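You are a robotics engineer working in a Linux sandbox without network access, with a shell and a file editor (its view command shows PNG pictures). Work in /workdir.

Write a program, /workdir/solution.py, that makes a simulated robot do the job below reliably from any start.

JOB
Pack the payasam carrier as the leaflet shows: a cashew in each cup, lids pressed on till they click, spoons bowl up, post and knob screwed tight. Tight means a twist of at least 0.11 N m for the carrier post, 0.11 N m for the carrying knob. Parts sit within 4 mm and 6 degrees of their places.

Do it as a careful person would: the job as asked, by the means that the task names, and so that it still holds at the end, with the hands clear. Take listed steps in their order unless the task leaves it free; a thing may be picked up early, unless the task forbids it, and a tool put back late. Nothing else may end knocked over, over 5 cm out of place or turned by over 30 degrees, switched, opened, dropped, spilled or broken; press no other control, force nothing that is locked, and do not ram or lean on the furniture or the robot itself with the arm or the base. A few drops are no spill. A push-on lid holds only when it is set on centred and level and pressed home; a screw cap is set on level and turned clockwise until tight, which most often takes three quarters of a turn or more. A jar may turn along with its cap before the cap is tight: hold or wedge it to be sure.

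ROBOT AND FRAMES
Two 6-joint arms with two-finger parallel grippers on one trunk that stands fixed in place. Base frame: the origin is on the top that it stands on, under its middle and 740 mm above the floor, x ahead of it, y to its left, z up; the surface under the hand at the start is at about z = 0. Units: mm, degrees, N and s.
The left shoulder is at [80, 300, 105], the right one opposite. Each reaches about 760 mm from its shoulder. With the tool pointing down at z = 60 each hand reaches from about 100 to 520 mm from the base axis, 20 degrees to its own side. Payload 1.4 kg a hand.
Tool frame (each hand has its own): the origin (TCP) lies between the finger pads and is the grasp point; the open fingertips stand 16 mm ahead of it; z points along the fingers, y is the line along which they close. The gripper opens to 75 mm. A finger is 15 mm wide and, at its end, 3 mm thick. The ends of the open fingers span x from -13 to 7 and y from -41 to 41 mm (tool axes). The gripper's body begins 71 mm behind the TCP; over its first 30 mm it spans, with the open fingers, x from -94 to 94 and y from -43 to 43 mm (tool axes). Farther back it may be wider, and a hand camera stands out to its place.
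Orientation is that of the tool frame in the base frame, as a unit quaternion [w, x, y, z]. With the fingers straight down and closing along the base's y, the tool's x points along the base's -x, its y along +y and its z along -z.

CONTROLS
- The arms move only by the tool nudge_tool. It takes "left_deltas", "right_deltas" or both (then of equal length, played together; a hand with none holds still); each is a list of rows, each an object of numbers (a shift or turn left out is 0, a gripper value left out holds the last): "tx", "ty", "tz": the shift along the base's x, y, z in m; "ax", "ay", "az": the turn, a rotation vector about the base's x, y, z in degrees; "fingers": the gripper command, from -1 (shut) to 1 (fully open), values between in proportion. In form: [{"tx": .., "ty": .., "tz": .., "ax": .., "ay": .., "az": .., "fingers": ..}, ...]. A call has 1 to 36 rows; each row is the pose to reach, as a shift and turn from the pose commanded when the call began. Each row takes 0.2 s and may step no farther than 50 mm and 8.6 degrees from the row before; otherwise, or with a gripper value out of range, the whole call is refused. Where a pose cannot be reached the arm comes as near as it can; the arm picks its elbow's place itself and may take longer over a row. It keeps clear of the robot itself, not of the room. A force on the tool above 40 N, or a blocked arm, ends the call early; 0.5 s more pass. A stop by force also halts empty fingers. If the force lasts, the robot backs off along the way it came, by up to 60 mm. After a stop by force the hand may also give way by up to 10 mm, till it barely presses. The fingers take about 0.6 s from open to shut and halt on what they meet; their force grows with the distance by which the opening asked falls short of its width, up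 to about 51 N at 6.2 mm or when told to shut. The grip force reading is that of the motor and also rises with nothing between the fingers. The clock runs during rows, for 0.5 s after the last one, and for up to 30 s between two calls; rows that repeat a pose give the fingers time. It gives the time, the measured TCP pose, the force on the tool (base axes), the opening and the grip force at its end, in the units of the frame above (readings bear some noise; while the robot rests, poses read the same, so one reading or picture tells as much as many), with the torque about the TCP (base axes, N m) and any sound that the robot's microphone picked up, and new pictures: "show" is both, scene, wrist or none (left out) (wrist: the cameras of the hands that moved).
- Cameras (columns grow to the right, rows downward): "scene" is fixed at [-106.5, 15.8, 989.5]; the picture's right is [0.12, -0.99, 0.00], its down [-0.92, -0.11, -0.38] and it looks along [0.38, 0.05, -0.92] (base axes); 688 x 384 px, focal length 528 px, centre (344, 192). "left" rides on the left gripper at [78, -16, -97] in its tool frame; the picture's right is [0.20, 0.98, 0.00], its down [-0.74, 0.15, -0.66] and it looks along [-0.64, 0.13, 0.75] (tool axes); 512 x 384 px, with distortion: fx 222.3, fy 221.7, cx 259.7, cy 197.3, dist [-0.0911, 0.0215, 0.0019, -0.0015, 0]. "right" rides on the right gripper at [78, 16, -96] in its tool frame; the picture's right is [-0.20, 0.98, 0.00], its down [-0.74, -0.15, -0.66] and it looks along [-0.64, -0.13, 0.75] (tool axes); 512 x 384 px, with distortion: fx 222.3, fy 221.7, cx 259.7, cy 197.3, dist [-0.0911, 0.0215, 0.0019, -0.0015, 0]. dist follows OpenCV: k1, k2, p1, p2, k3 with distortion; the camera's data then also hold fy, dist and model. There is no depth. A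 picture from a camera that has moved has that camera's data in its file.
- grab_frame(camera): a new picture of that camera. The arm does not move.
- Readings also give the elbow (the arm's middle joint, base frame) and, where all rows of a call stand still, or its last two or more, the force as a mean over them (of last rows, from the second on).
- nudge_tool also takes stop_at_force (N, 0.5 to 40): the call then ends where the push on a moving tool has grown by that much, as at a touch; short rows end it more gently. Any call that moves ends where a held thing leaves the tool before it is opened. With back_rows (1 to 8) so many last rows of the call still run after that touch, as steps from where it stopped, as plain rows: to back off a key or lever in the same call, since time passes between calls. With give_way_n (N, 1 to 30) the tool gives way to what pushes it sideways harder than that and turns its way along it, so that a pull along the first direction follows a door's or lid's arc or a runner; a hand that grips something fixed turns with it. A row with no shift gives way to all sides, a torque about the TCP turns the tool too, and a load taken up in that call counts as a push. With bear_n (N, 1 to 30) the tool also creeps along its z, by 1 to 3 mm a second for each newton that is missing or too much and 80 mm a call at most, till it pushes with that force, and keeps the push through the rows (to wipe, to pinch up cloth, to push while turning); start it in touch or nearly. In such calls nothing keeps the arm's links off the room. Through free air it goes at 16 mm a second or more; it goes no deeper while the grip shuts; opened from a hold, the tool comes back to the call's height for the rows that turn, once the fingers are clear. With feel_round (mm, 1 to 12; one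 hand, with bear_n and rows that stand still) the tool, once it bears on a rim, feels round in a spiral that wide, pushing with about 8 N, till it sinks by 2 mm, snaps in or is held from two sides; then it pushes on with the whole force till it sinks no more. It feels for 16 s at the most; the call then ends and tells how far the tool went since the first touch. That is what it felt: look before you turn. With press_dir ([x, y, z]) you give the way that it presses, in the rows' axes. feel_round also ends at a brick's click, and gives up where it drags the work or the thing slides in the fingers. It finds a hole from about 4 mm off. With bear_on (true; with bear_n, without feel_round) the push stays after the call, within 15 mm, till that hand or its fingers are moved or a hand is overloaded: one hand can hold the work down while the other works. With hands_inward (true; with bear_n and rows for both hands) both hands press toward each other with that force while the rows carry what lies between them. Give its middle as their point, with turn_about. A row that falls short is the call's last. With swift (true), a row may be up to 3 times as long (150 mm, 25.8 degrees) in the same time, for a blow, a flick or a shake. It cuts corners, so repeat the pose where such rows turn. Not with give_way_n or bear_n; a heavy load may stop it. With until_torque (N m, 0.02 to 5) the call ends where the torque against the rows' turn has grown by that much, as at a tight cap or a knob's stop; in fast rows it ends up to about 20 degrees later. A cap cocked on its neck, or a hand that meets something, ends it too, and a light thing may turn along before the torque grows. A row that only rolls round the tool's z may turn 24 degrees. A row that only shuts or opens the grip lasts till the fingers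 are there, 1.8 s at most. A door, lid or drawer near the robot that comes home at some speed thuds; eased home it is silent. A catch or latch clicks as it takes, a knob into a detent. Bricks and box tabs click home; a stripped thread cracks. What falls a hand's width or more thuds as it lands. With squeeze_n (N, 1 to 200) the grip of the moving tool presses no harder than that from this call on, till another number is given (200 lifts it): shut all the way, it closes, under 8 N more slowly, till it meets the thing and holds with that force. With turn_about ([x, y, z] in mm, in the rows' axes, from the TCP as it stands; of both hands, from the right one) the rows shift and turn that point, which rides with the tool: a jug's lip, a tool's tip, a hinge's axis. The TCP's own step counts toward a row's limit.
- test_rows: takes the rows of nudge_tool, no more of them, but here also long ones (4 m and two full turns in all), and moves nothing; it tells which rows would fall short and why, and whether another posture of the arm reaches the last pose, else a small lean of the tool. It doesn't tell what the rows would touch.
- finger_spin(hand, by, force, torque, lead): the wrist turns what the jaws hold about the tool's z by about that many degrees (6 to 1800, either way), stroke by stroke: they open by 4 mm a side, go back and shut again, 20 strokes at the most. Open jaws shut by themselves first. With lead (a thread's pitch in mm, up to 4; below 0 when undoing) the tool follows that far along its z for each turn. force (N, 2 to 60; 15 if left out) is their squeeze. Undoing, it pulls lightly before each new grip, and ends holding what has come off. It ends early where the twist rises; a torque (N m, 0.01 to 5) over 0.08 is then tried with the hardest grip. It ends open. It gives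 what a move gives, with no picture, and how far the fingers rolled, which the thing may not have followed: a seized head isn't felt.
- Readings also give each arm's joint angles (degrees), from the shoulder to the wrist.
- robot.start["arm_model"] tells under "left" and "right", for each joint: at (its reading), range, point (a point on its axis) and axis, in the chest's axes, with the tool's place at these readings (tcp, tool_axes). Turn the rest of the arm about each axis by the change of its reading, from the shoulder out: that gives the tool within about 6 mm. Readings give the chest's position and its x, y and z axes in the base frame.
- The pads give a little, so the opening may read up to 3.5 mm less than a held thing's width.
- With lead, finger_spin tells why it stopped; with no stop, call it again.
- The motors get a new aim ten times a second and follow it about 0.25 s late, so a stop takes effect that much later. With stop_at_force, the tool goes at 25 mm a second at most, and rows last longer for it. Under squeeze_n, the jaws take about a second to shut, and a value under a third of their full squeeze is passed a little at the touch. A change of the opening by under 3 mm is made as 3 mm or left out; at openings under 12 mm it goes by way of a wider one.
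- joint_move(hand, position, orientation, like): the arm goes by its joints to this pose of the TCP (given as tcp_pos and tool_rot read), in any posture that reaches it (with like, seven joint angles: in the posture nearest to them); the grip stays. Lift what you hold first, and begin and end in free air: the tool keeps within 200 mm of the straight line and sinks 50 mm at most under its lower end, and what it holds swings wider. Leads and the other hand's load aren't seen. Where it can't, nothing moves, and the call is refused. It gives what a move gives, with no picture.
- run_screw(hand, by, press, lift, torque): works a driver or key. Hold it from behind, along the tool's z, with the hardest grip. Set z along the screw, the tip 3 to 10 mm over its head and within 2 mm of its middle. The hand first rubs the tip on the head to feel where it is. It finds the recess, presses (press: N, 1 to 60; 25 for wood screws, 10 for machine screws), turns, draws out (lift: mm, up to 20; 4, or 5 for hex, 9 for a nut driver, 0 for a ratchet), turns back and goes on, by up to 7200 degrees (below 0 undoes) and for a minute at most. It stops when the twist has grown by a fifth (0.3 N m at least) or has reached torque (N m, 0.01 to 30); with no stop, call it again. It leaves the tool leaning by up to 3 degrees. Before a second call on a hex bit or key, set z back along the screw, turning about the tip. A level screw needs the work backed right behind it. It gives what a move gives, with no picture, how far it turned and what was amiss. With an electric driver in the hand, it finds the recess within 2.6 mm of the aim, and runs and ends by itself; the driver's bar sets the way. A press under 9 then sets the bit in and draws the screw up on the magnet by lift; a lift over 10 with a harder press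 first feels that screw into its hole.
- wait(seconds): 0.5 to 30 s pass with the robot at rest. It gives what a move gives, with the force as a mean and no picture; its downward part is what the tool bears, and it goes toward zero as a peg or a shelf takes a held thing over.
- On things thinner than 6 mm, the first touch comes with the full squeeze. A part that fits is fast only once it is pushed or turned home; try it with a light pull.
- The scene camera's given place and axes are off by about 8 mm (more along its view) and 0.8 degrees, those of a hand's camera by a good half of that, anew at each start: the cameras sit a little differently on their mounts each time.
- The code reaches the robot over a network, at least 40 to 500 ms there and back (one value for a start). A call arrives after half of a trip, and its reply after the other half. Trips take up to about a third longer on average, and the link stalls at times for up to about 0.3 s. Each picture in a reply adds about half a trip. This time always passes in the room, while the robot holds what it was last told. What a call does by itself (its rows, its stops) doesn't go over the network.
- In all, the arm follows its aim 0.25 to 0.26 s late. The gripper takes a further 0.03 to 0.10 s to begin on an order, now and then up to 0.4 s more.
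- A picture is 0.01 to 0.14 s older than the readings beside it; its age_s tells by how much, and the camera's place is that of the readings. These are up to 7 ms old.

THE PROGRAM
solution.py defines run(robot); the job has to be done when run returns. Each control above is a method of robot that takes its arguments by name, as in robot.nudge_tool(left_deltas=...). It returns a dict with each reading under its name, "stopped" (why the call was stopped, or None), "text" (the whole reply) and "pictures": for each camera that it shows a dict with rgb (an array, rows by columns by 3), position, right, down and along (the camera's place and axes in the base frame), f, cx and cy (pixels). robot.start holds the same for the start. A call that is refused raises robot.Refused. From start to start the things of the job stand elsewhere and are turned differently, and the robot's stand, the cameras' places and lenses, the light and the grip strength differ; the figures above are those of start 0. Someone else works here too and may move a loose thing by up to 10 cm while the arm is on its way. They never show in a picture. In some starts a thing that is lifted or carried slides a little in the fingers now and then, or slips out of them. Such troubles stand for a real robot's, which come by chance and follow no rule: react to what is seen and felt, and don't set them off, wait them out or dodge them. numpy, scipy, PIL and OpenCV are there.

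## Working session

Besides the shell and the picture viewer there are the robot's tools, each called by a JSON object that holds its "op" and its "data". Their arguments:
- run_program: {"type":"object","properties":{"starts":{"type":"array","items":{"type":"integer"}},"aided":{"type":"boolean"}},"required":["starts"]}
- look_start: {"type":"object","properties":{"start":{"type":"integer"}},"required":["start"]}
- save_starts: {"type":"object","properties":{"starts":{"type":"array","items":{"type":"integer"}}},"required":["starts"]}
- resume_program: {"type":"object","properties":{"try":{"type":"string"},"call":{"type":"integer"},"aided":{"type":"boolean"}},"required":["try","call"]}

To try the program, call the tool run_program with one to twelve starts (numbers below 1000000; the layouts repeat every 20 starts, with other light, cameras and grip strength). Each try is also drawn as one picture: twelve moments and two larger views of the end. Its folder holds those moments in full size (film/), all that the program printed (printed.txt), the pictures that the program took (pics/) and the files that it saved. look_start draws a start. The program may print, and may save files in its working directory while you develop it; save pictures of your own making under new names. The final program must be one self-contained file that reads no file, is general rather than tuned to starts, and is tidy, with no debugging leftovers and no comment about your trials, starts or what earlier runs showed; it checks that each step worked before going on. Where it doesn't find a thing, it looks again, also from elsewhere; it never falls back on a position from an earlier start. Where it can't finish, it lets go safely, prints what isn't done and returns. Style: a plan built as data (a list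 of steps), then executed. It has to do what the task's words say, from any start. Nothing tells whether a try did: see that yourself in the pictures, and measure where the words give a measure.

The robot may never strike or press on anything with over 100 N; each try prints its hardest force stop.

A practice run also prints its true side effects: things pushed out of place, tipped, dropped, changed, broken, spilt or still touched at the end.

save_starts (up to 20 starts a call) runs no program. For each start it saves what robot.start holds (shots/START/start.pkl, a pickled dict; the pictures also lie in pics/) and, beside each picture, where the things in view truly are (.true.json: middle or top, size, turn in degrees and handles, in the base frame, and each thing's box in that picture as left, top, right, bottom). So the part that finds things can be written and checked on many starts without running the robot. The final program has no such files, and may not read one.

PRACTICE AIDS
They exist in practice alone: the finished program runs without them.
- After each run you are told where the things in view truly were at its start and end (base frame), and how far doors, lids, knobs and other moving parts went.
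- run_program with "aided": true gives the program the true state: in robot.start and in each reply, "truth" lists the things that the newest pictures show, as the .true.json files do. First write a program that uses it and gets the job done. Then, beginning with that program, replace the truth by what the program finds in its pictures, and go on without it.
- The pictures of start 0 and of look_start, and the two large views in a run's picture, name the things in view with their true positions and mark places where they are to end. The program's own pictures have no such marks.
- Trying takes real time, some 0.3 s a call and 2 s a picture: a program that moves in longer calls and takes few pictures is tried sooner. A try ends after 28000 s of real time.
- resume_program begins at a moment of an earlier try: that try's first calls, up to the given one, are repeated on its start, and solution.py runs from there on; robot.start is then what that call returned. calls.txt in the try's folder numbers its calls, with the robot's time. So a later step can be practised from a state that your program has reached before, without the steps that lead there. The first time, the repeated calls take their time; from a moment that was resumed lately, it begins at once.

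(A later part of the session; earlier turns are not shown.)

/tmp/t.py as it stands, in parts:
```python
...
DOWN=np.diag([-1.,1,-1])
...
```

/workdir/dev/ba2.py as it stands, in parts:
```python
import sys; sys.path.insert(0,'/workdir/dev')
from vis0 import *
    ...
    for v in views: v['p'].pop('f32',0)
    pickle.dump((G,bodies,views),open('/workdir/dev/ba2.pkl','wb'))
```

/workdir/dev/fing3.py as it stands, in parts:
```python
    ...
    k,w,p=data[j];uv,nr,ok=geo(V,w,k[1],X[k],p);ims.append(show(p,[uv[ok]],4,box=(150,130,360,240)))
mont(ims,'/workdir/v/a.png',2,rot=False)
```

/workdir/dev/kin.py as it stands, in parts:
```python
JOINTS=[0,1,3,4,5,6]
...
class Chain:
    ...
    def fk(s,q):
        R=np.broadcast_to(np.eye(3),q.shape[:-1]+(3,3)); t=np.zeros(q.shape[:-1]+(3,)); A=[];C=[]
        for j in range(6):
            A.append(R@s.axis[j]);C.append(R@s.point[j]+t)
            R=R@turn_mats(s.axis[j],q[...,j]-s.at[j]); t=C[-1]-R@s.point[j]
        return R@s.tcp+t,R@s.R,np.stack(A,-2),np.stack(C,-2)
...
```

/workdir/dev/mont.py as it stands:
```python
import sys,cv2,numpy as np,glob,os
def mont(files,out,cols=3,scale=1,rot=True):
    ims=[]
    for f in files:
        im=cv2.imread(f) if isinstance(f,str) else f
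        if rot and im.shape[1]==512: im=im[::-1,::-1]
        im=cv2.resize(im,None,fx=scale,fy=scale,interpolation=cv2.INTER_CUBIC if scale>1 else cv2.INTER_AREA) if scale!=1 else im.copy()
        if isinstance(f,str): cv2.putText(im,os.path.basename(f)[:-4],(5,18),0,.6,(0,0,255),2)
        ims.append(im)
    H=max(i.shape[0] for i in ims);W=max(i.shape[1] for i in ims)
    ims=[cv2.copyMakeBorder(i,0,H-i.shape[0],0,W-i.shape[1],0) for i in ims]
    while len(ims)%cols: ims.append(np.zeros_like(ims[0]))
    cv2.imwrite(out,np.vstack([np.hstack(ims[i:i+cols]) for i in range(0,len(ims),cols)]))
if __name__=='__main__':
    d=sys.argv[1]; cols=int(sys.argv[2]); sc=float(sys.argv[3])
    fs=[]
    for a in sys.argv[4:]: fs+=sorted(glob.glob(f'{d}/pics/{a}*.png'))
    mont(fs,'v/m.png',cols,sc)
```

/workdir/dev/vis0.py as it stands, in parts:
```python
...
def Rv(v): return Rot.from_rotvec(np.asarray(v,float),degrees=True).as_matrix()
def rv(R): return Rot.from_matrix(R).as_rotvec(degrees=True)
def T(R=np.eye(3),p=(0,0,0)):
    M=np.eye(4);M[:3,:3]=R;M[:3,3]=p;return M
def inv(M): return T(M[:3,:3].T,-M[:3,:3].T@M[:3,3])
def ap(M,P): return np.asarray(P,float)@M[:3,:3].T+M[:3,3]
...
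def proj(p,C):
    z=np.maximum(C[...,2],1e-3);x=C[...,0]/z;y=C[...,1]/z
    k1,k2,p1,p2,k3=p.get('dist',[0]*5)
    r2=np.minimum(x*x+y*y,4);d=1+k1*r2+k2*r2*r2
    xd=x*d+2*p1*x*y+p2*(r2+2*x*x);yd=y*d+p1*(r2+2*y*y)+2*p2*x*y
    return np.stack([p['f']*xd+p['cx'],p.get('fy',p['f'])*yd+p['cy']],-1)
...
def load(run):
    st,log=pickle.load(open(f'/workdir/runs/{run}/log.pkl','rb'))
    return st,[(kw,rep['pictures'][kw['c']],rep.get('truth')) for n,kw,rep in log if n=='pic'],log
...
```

```bash
cd /workdir; cat > dev/rz.py <<'E'
import sys; sys.path.insert(0,'/workdir/dev')
from ba2 import *
G,bodies,views=pickle.load(open('/workdir/dev/ba2.pkl','rb'))
def acc(kind,offs,r0,r1,z0,z1,res=.2,side=None):
    rs=np.arange(r0,r1,res);zs=np.arange(z1,z0,-res);A=np.zeros((len(zs),len(rs)));N=A+1e-6
    a=np.arange(36)*np.pi/18
    for v in views:
        if v['n']<300: continue
        p=v['p'];I=inv(v['M']);im=np.sqrt(p['rgb'].astype(np.float32)+8)*20
        g=np.concatenate([cv2.Scharr(im,-1,1,0)/32,cv2.Scharr(im,-1,0,1)/32],2);gx=np.ascontiguousarray(g[...,:3]);gy=np.ascontiguousarray(g[...,3:])
        for bi in v['bodies']:
            if bodies[bi][0]!=kind: continue
            for o in offs:
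                c=bodies[bi][1]+[o[0],o[1],0]
                if np.linalg.norm(c-v['M'][:3,3])>(230 if kind in('carrier','post','cup') else 200): continue
                for an in a:
                    e=np.array([np.cos(an),np.sin(an),0]);P=c+rs[None,:,None]*e+zs[:,None,None]*[0,0,1]
                    m=P[len(zs)//2,len(rs)//2];u0=proj(p,ap(I,m))
                    if not(10<u0[0]<500 and 10<u0[1]<374) or v['mask'][int(u0[1]),int(u0[0])]: continue
                    uv=proj(p,ap(I,P)).astype(np.float32);t=proj(p,ap(I,m+.1*np.array([-e[1],e[0],0])))-u0;t/=np.linalg.norm(t)
                    X=cv2.remap(gx,uv[...,0],uv[...,1],cv2.INTER_CUBIC);Y=cv2.remap(gy,uv[...,0],uv[...,1],cv2.INTER_CUBIC)
                    A+=np.sqrt(np.linalg.norm(-X*t[1]+Y*t[0],axis=2));N+=1
    A/=N;A=(A-A.min())/(A.max()-A.min());s=4
    im=cv2.applyColorMap(cv2.resize((A*255).astype(np.uint8),None,fx=s,fy=s,interpolation=cv2.INTER_CUBIC),cv2.COLORMAP_TURBO)
    for r in range(int(np.ceil(r0/2)*2),int(r1),2): x=int(((r-r0)/res+.5)*s);cv2.line(im,(x,0),(x,5),(255,255,255));cv2.putText(im,str(r),(x-8,17),0,.4,(255,255,255))
    for z in range(int(np.ceil(z0/2)*2),int(z1),2): y=int(((z1-z)/res+.5)*s);cv2.line(im,(0,y),(5,y),(255,255,255));cv2.putText(im,str(z),(7,y+4),0,.4,(255,255,255))
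    from scipy.ndimage import maximum_filter
    pk=np.argwhere((A==maximum_filter(A,7))&(A>.35));print(kind,offs[0],[(round(rs[j],1).item(),round(zs[i],1).item(),round(A[i,j],2).item()) for i,j in pk])
    return im
O=[(0,0)];RG=[(40,40),(40,-40),(-40,40),(-40,-40)];TB=[(78,0),(0,78),(-78,0),(0,-78)]
L=[acc('carrier',O,86,102,-3,12),acc('carrier',RG,16,32,1,23),acc('carrier',TB,2,12,36,48),acc('carrier',O,0,9,2,22),acc('lid',O,19,33,-3,16),acc('cup',O,19,31,36,59),acc('plate',O,39,51,-3,8),acc('plate',O,1,14,-2,16),acc('washer',O,1,14,-2,11),acc('post',O,0,12,55,66)]
mont(L,'/workdir/v/a.png',5,rot=False)
E
export OMP_NUM_THREADS=1 OPENBLAS_NUM_THREADS=1; time python3 dev/rz.py
```

```text
carrier (0, 0) [(95.8, 6.2, 1.0)]
carrier (40, 40) [(24.6, 18.8, 1.0), (26.0, 8.2, 0.47), (22.2, 7.6, 0.77), (24.0, 4.0, 0.74)]
carrier (78, 0) [(6.8, 43.6, 1.0), (5.0, 40.2, 0.77), (7.8, 37.2, 0.4), (7.8, 36.2, 0.4)]
carrier (0, 0) [(0.0, 20.2, 0.53), (3.0, 17.6, 0.65), (0.0, 13.2, 0.89), (1.4, 11.0, 0.72), (4.0, 8.2, 1.0), (0.4, 2.2, 0.81)]
lid (0, 0) [(24.2, 12.4, 0.39), (28.6, 11.8, 1.0), (29.4, 2.4, 0.49)]
cup (0, 0) [(25.0, 55.8, 0.86), (26.0, 54.6, 0.89), (24.2, 54.4, 1.0), (25.6, 38.6, 0.44)]
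plate (0, 0) [(47.2, 4.0, 1.0), (45.0, 3.6, 0.5), (43.8, 1.8, 0.45), (46.0, -0.4, 0.59)]
plate (0, 0) [(1.0, 15.6, 0.63), (7.0, 15.2, 0.35), (10.0, 11.8, 0.46), (4.2, 11.2, 1.0), (1.0, 6.4, 0.73), (1.0, 2.4, 0.46), (10.2, 2.0, 0.41), (2.2, -1.6, 0.37)]
washer (0, 0) [(7.8, 10.8, 0.63), (1.0, 10.0, 0.73), (11.0, 8.0, 0.85), (4.0, 7.4, 1.0), (1.0, 4.6, 0.77), (7.2, 4.4, 0.48), (3.8, 2.2, 0.47), (11.4, 1.8, 0.48), (1.0, -0.6, 0.4), (9.4, -1.6, 0.37)]
post (0, 0) []/workdir/dev/rz.py:23: RuntimeWarning: invalid value encountered in divide
  A/=N;A=(A-A.min())/(A.max()-A.min());s=4
/workdir/dev/rz.py:24: RuntimeWarning: invalid value encountered in cast
  im=cv2.applyColorMap(cv2.resize((A*255).astype(np.uint8),None,fx=s,fy=s,interpolation=cv2.INTER_CUBIC),cv2.COLORMAP_TURBO)

real	0m15.170s
user	0m14.779s
sys	0m0.383s
```

View /workdir/v/a.png

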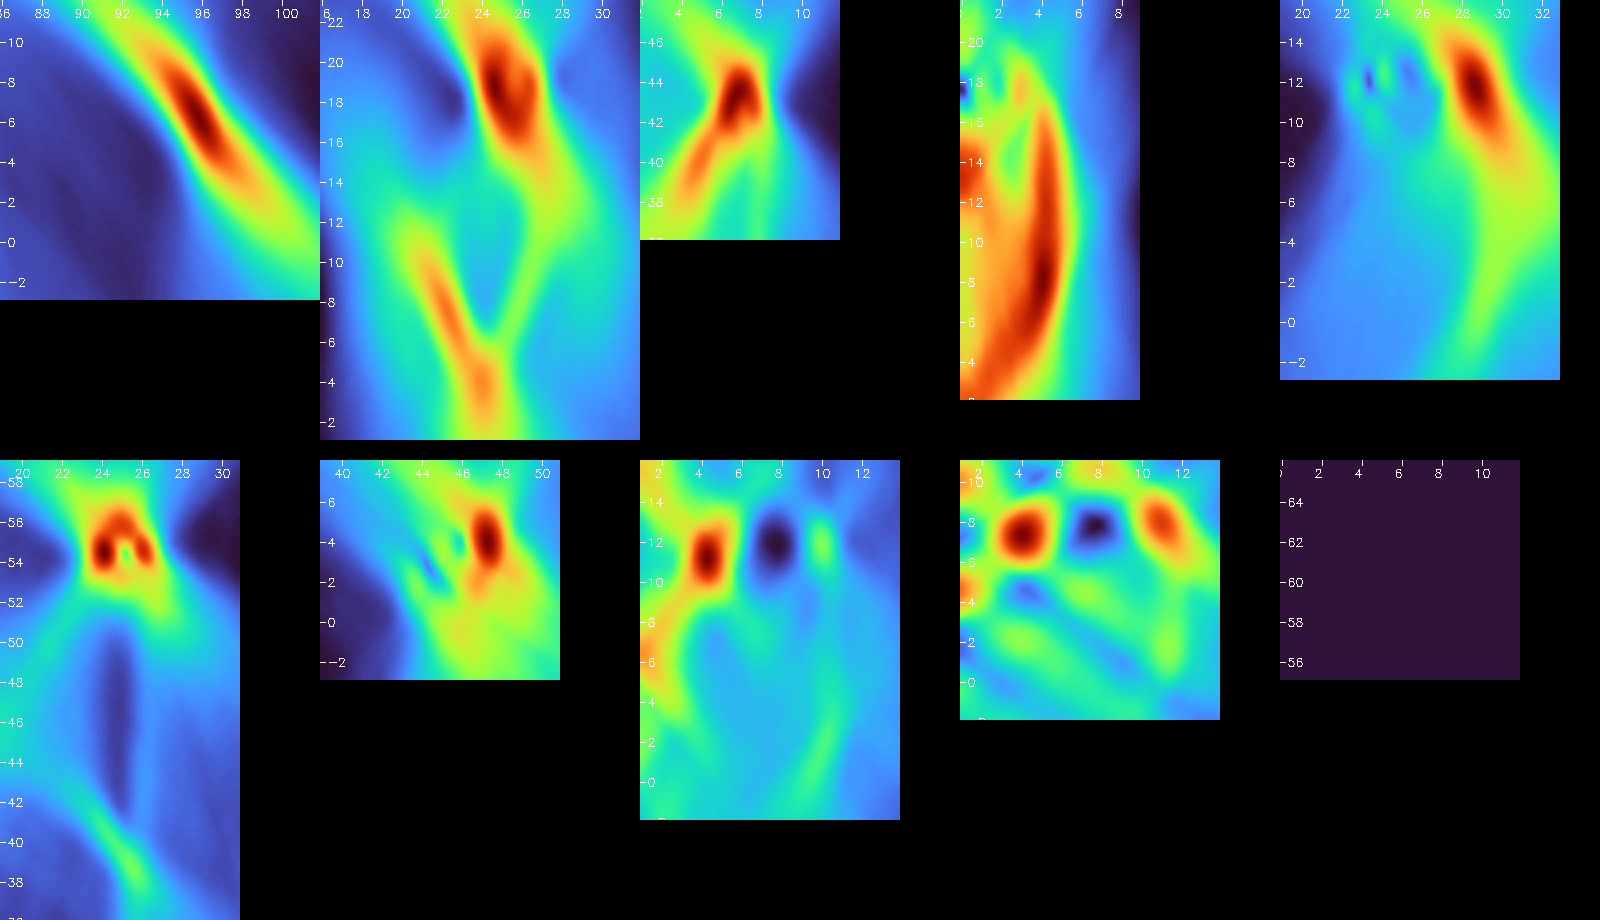

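```bash
cd /workdir; cat > dev/fric.py <<'E'
import sys; sys.path.insert(0,'/workdir/dev')
from vis0 import *
np.set_printoptions(suppress=True,linewidth=200)
exec(open('/workdir/dev/kin.py').read())
def q2R(q): return Rot.from_quat([q[1],q[2],q[3],q[0]]).as_matrix()
for run in('004_start12','004_start3','003_start0'):
  st,pics,log=load(run)
  for h in('right','left'):
    ch=Chain(st['arm_model'][h],np.array([0,0,105.]))
    p=np.array(st[h+'_tcp_pos']);R=q2R(st[h+'_tool_rot']);q0=np.array(st[h+'_joint angles'])[JOINTS];rows=[]
    for n,kw,rep in log:
        if n=='nudge' and kw['h']==h:
            p=p+kw['d'];R=Rv(kw['w'])@R;q=np.array(rep[h+'_joint angles'])[JOINTS]
            P,Q,A,C=ch.fk(q);J=np.vstack([np.radians(np.cross(A,P-C)).T,A.T]);Ji=np.linalg.inv(J)
            e=np.r_[p-rep[h+'_tcp_pos'],rv(R@q2R(rep[h+'_tool_rot']).T)]
            tau=np.cross(A,P-C)@np.array(rep[h+'_ft_force'])/1000+A@rep[h+'_ft_torque']
            g=np.einsum('ij,ij->i',A,np.cross(P-Q[:,2]*120-C,[0,0,-1.]))/300
            Ji[:,3:]=Ji[:,3:]@R@DOWN if False else Ji[:,3:]@R
            rows.append((Ji,e,q-q0,tau,g,q));q0=q
    Ji=np.array([r[0] for r in rows]);dq=np.array([r[2] for r in rows]);tau=np.array([r[3] for r in rows]);g=np.array([r[4] for r in rows])
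    y=[]
    p=np.array(st[h+'_tcp_pos']);R=q2R(st[h+'_tool_rot']);k=0
    for n,kw,rep in log:
        if n=='nudge' and kw['h']==h:
            p=p+kw['d'];R=Rv(kw['w'])@R;e=rows[k][1].copy();e[3:]=R.T@e[3:];y.append(Ji[k]@e);k+=1
    y=np.array(y);big=abs(dq)>1.5
    X=np.concatenate([-Ji]+[np.eye(6)[None]*r[:,:,None] for r in(np.sign(dq),g,np.ones_like(g))],2)
    x=np.linalg.lstsq(np.vstack([X[big],np.eye(24)*.02]),np.r_[y[big],np.zeros(24)],rcond=None)[0];res=y-X@x
    print(run,h,'c0',x[:6].round(1),'f',x[6:12].round(2),'g',x[12:18].round(2),'res',np.array([res[big[:,j],j].std() for j in range(6)]).round(2))
    print('    tau/sign',np.array([np.median((tau*np.sign(dq))[big[:,j],j]) for j in range(6)]).round(2),np.array([np.std((tau*np.sign(dq))[big[:,j],j]) for j in range(6)]).round(2))
    if run=='003_start0' and h=='right':
        lag=y+Ji@x[:6]
        for k in range(14): print(dq[k].round(1),lag[k].round(2),tau[k].round(2))
E
python3 dev/fric.py
```

```text
004_start12 right c0 [-1.   0.3 -2.8 -0.3  0.4 -0.3] f [0.24 0.55 0.41 0.3  0.43 0.41] g [-0.    0.31  0.34 -0.68 -2.45 -2.06] res [0.21 0.35 0.4  0.32 0.17 0.22]
    tau/sign [-0.27  0.46 -1.42  0.67  0.07 -0.13] [0.24 0.63 1.48 1.16 0.16 0.12]
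004_start12 left c0 [ 0.3 -0.4 -1.1 -0.1  0.2 -1.7] f [0.31 0.6  0.52 0.26 0.43 0.52] g [0.   0.11 1.15 0.07 0.67 1.13] res [0.15 0.21 0.27 0.27 0.16 0.15]
    tau/sign [-0.15  0.4  -1.39  0.82  0.04 -0.08] [0.18 0.34 0.56 0.91 0.14 0.09]
004_start3 right c0 [-30.   91.6  -2.4 -23.5  22.   18.1] f [1.09 1.42 1.57 0.24 3.66 2.54] g [  0.     2.54 -21.22  25.58 -72.04  55.15] res [ 7.99  8.13  8.1  16.78 10.17 25.8 ]
    tau/sign [-0.17  0.41 -1.29  0.56 -0.01 -0.08] [0.18 0.57 1.3  1.03 0.14 0.12]
004_start3 left c0 [-0.1  0.3 -2.2 -0.2  0.1 -1.4] f [0.21 0.6  0.62 0.35 0.45 0.35] g [0.   0.06 1.09 0.14 0.62 2.18] res [0.09 0.17 0.15 0.33 0.13 0.15]
    tau/sign [-0.1   0.4  -1.43  0.85 -0.06 -0.02] [0.25 0.38 0.66 0.68 0.17 0.09]
003_start0 right c0 [-1.   4.7 -8.5 -0.7  1.6  0.4] f [0.18 0.61 0.73 0.5  0.34 0.37] g [-0.   -0.   -1.32  0.93 -9.43  4.25] res [0.25 0.26 0.31 0.44 0.24 0.39]
    tau/sign [-0.17  0.6  -1.64  0.52  0.09 -0.14] [0.19 0.6  0.95 1.21 0.22 0.05]
[  1.1 -23.8  17.5  -4.1   0.3   0.9] [ 0.98 -0.    2.42 -1.4  -0.17  1.61] [-0.07 -0.31 -1.66 -1.19  0.01  0.  ]
[ 0.4 -0.9  1.5 -1.   0.3  0.7] [ 1.    0.02  2.24 -1.37 -0.06  1.52] [-0.48 -0.32 -1.32 -0.87  0.27 -0.09]
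[ 0.1 -0.4  0.6 -0.5  0.1  0. ] [ 1.    0.45  1.55 -0.89  0.04  1.39] [-0.34 -0.09 -0.71 -0.47  0.16 -0.09]
[0.  0.  0.  0.  0.1 0. ] [ 0.88  0.86  0.89 -0.43 -0.1   1.29] [-0.04  0.58  0.82  0.21  0.01 -0.04]
[  3.8 -19.6  21.9 -16.6   2.4   3.3] [ 0.59  0.19  1.76 -0.94 -0.42  0.95] [-0.46 -0.52 -1.16 -0.44  0.32 -0.14]
[-0.2 -1.1  1.2 -0.6 -0.2 -0.1] [ 0.35  0.38  1.64 -0.98 -0.79  0.55] [ 0.03 -0.4  -1.26 -0.66 -0.02  0.05]
[  2.8 -27.1  27.5 -19.3   3.    0.6] [ 1.05 -0.61  2.69 -1.82  0.05  1.12] [-0.07 -0.62 -1.64 -0.74  0.09  0.01]
[ 0.  -1.1  1.  -0.5  0.   0. ] [ 1.82 -0.44  2.82 -2.24  1.07  1.84] [-0.06 -0.26 -0.72 -0.26  0.09 -0.05]
[  5.3  47.4 -40.3  26.8  -2.5   7.5] [ 1.32  0.94  0.88 -0.76 -0.66  2.04] [-0.27  0.51  1.96  1.21  0.26 -0.17]
[ 0.6  1.4 -2.1  2.  -0.6  1.1] [ 1.24  0.38  1.27 -0.9  -0.8   1.49] [-0.35  0.07  0.52  0.35  0.27 -0.11]
[20.4  2.6  2.1 -5.4 -1.6 -9. ] [ 0.98  0.75  2.72 -2.53 -0.85  0.42] [ 0.   -0.3  -0.33  0.05  0.04  0.02]
[ 0.  -0.1  2.5 -1.8 -0.1 -1.1] [ 0.76  0.42  2.51 -2.6  -0.83  0.55] [ 0.02 -0.47 -1.34 -0.75 -0.01  0.09]
[ -0.2  -0.3 -12.2  12.3  -0.1  -0.3] [ 0.81 -0.09  1.28 -1.24 -0.73  0.93] [ 0.02  1.04  1.74  0.59  0.05 -0.01]
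[ 0.1  0.  -2.3  1.5  0.1  0.1] [ 0.69  0.04  1.64 -1.26 -0.69  1.32] [-0.05  0.56  1.29  0.63  0.05 -0.02]
003_start0 left c0 [-3.2 -1.1 -5.8 -1.3 -0.3 -8.1] f [0.03 0.55 0.7  0.18 1.11 0.58] g [ 0.    0.8   0.02 -2.72  9.89  0.39] res [0.25 0.16 0.09 0.09 0.32 0.2 ]
    tau/sign [-0.29  0.63 -1.84  1.09 -0.05  0.04] [0.16 0.57 0.31 1.09 0.18 0.06]
```

```bash
cd /workdir; ls; ls dev runs; wc -l dev/*.py; cat dev/base0.py; cat dev/kin.py
```

```text
dev
kin0.py
pics
runs
shots
solution.py
start0
v
dev:
MN.pkl
ba1.pkl
ba1.py
ba2.pkl
ba2.py
base0.py
crop.py
fing1.py
fing2.py
fing3.pkl
fing3.py
fric.py
kfit.py
kin.py
mont.py
rz.py
vis0.py

runs:
002_start1
003_start0
004_start12
004_start3
   73 dev/ba1.py
  122 dev/ba2.py
   36 dev/base0.py
    7 dev/crop.py
   27 dev/fing1.py
   12 dev/fing2.py
   73 dev/fing3.py
   33 dev/fric.py
   36 dev/kfit.py
   26 dev/kin.py
   18 dev/mont.py
   32 dev/rz.py
   91 dev/vis0.py
  586 total
import numpy as np, pickle, time
from scipy.spatial.transform import Rotation as Rot
BASE={'left':np.array([60.,300.]),'right':np.array([60.,-300.])}
def q2R(q): return Rot.from_quat([q[1],q[2],q[3],q[0]]).as_matrix()
def rv(R): return Rot.from_matrix(R).as_rotvec(degrees=True)
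def Rv(v): return Rot.from_rotvec(np.asarray(v,float),degrees=True).as_matrix()
DOWN=np.diag([-1.,1,-1])
def ori(yaw,tilt=0): return Rv([0,0,yaw])@Rv([0,-tilt,0])@DOWN
def head(h,p): d=np.array(p[:2])-BASE[h]; return np.degrees(np.arctan2(d[1],d[0]))
class Bot:
    def __init__(s,robot):
        s.r=robot; s.last=dict(robot.start); s.log=[]; s.t0=time.time()
    def note(s,name,rep,**kw):
        s.last.update({k:v for k,v in rep.items()})
        s.log.append((name,kw,rep)); return rep
    def pose(s,h): return np.array(s.last[h+'_tcp_pos']),q2R(s.last[h+'_tool_rot'])
    def nudge(s,h,d,w=(0,0,0),n=None,fingers=None,hold=0,step=30,**kw):
        d=np.array(d,float);w=np.array(w,float)
        if n is None: n=int(max(1,np.ceil(np.linalg.norm(d)/step),np.ceil(np.linalg.norm(w)/7)))
        rows=[]
        for i in list(range(1,n+1))+[n]*hold:
            a=i/n
            r=dict(zip(('tx','ty','tz','ax','ay','az'),map(float,np.r_[d*a/1000,w*a])))
            if fingers is not None: r['fingers']=fingers
            rows.append(r)
        return s.note('nudge',s.r.nudge_tool(**{h+'_deltas':rows},**kw),h=h,d=d,w=w,**kw)
    def goto(s,h,p,R,it=1,**kw):
        for i in range(it):
            P,Q=s.pose(h)
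            rep=s.nudge(h,np.array(p)-P,rv(R@Q.T),**kw)
            P,Q=s.pose(h)
            print(h,'err',np.round(P-p,1),np.round(rv(Q@R.T),1),'F',rep[h+'_ft_force'],rep['stopped'],'t',rep['time'])
        return rep
    def pic(s,c):
        rep=s.r.grab_frame(camera=c); s.log.append(('pic',dict(c=c,pose={h:s.pose(h) for h in BASE},q={h:s.last[h+'_joint angles'] for h in BASE},w={h:s.last[h+'_grip_width'] for h in BASE}),rep)); return rep['pictures'][c]
    def save(s): pickle.dump((dict(s.r.start),s.log),open('log.pkl','wb')); print('real',time.time()-s.t0)
JOINTS=[0,1,3,4,5,6]
def turn_mats(axis,deg):
    K=np.cross(np.eye(3),axis); a=np.radians(deg)[...,None,None]
    return np.eye(3)+np.sin(a)*K+(1-np.cos(a))*(K@K)
class Chain:
    def __init__(s,m,chest):
        s.at=np.array(m['at'])[JOINTS]; s.lo,s.hi=np.array(m['range'])[JOINTS].T
        s.axis=np.array(m['axis'])[JOINTS]; s.axis/=np.linalg.norm(s.axis,axis=1)[:,None]
        s.point=np.array(m['point'])[JOINTS]+chest; s.tcp=np.array(m['tcp'])+chest; s.R=np.array(m['tool_axes']).T
    def fk(s,q):
        R=np.broadcast_to(np.eye(3),q.shape[:-1]+(3,3)); t=np.zeros(q.shape[:-1]+(3,)); A=[];C=[]
        for j in range(6):
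            A.append(R@s.axis[j]);C.append(R@s.point[j]+t)
            R=R@turn_mats(s.axis[j],q[...,j]-s.at[j]); t=C[-1]-R@s.point[j]
        return R@s.tcp+t,R@s.R,np.stack(A,-2),np.stack(C,-2)
    def ik(s,p,R):
        p=np.atleast_2d(p);R=R.reshape(-1,3,3)
        d=p-s.point[0]; q=np.tile([0,15,90,65,90,0.],(len(p),1)); h=np.degrees(np.arctan2(d[:,1],d[:,0]))
        q[:,0]=h*s.axis[0,2]; q[:,5]=((np.degrees(np.arctan2(-R[:,0,1],R[:,1,1]))-h+180)%360-180)*s.axis[5,2]
        for _ in range(20):
            P,Q,A,C=s.fk(q); e=np.c_[p-P,200*Rot.from_matrix(R@Q.transpose(0,2,1)).as_rotvec()]
            J=np.concatenate([np.cross(A,P[:,None]-C),200*A],2)
            dq=np.degrees(np.linalg.solve(J@J.transpose(0,2,1)+30*np.eye(6),J@e[...,None]))[...,0]
            q=q+np.clip(dq,-15,15)
        m=np.minimum(q-s.lo,s.hi-q); m[:,2]-=20
        return q,np.where(np.linalg.norm(e,axis=1)<1,m.min(1),-99)
```

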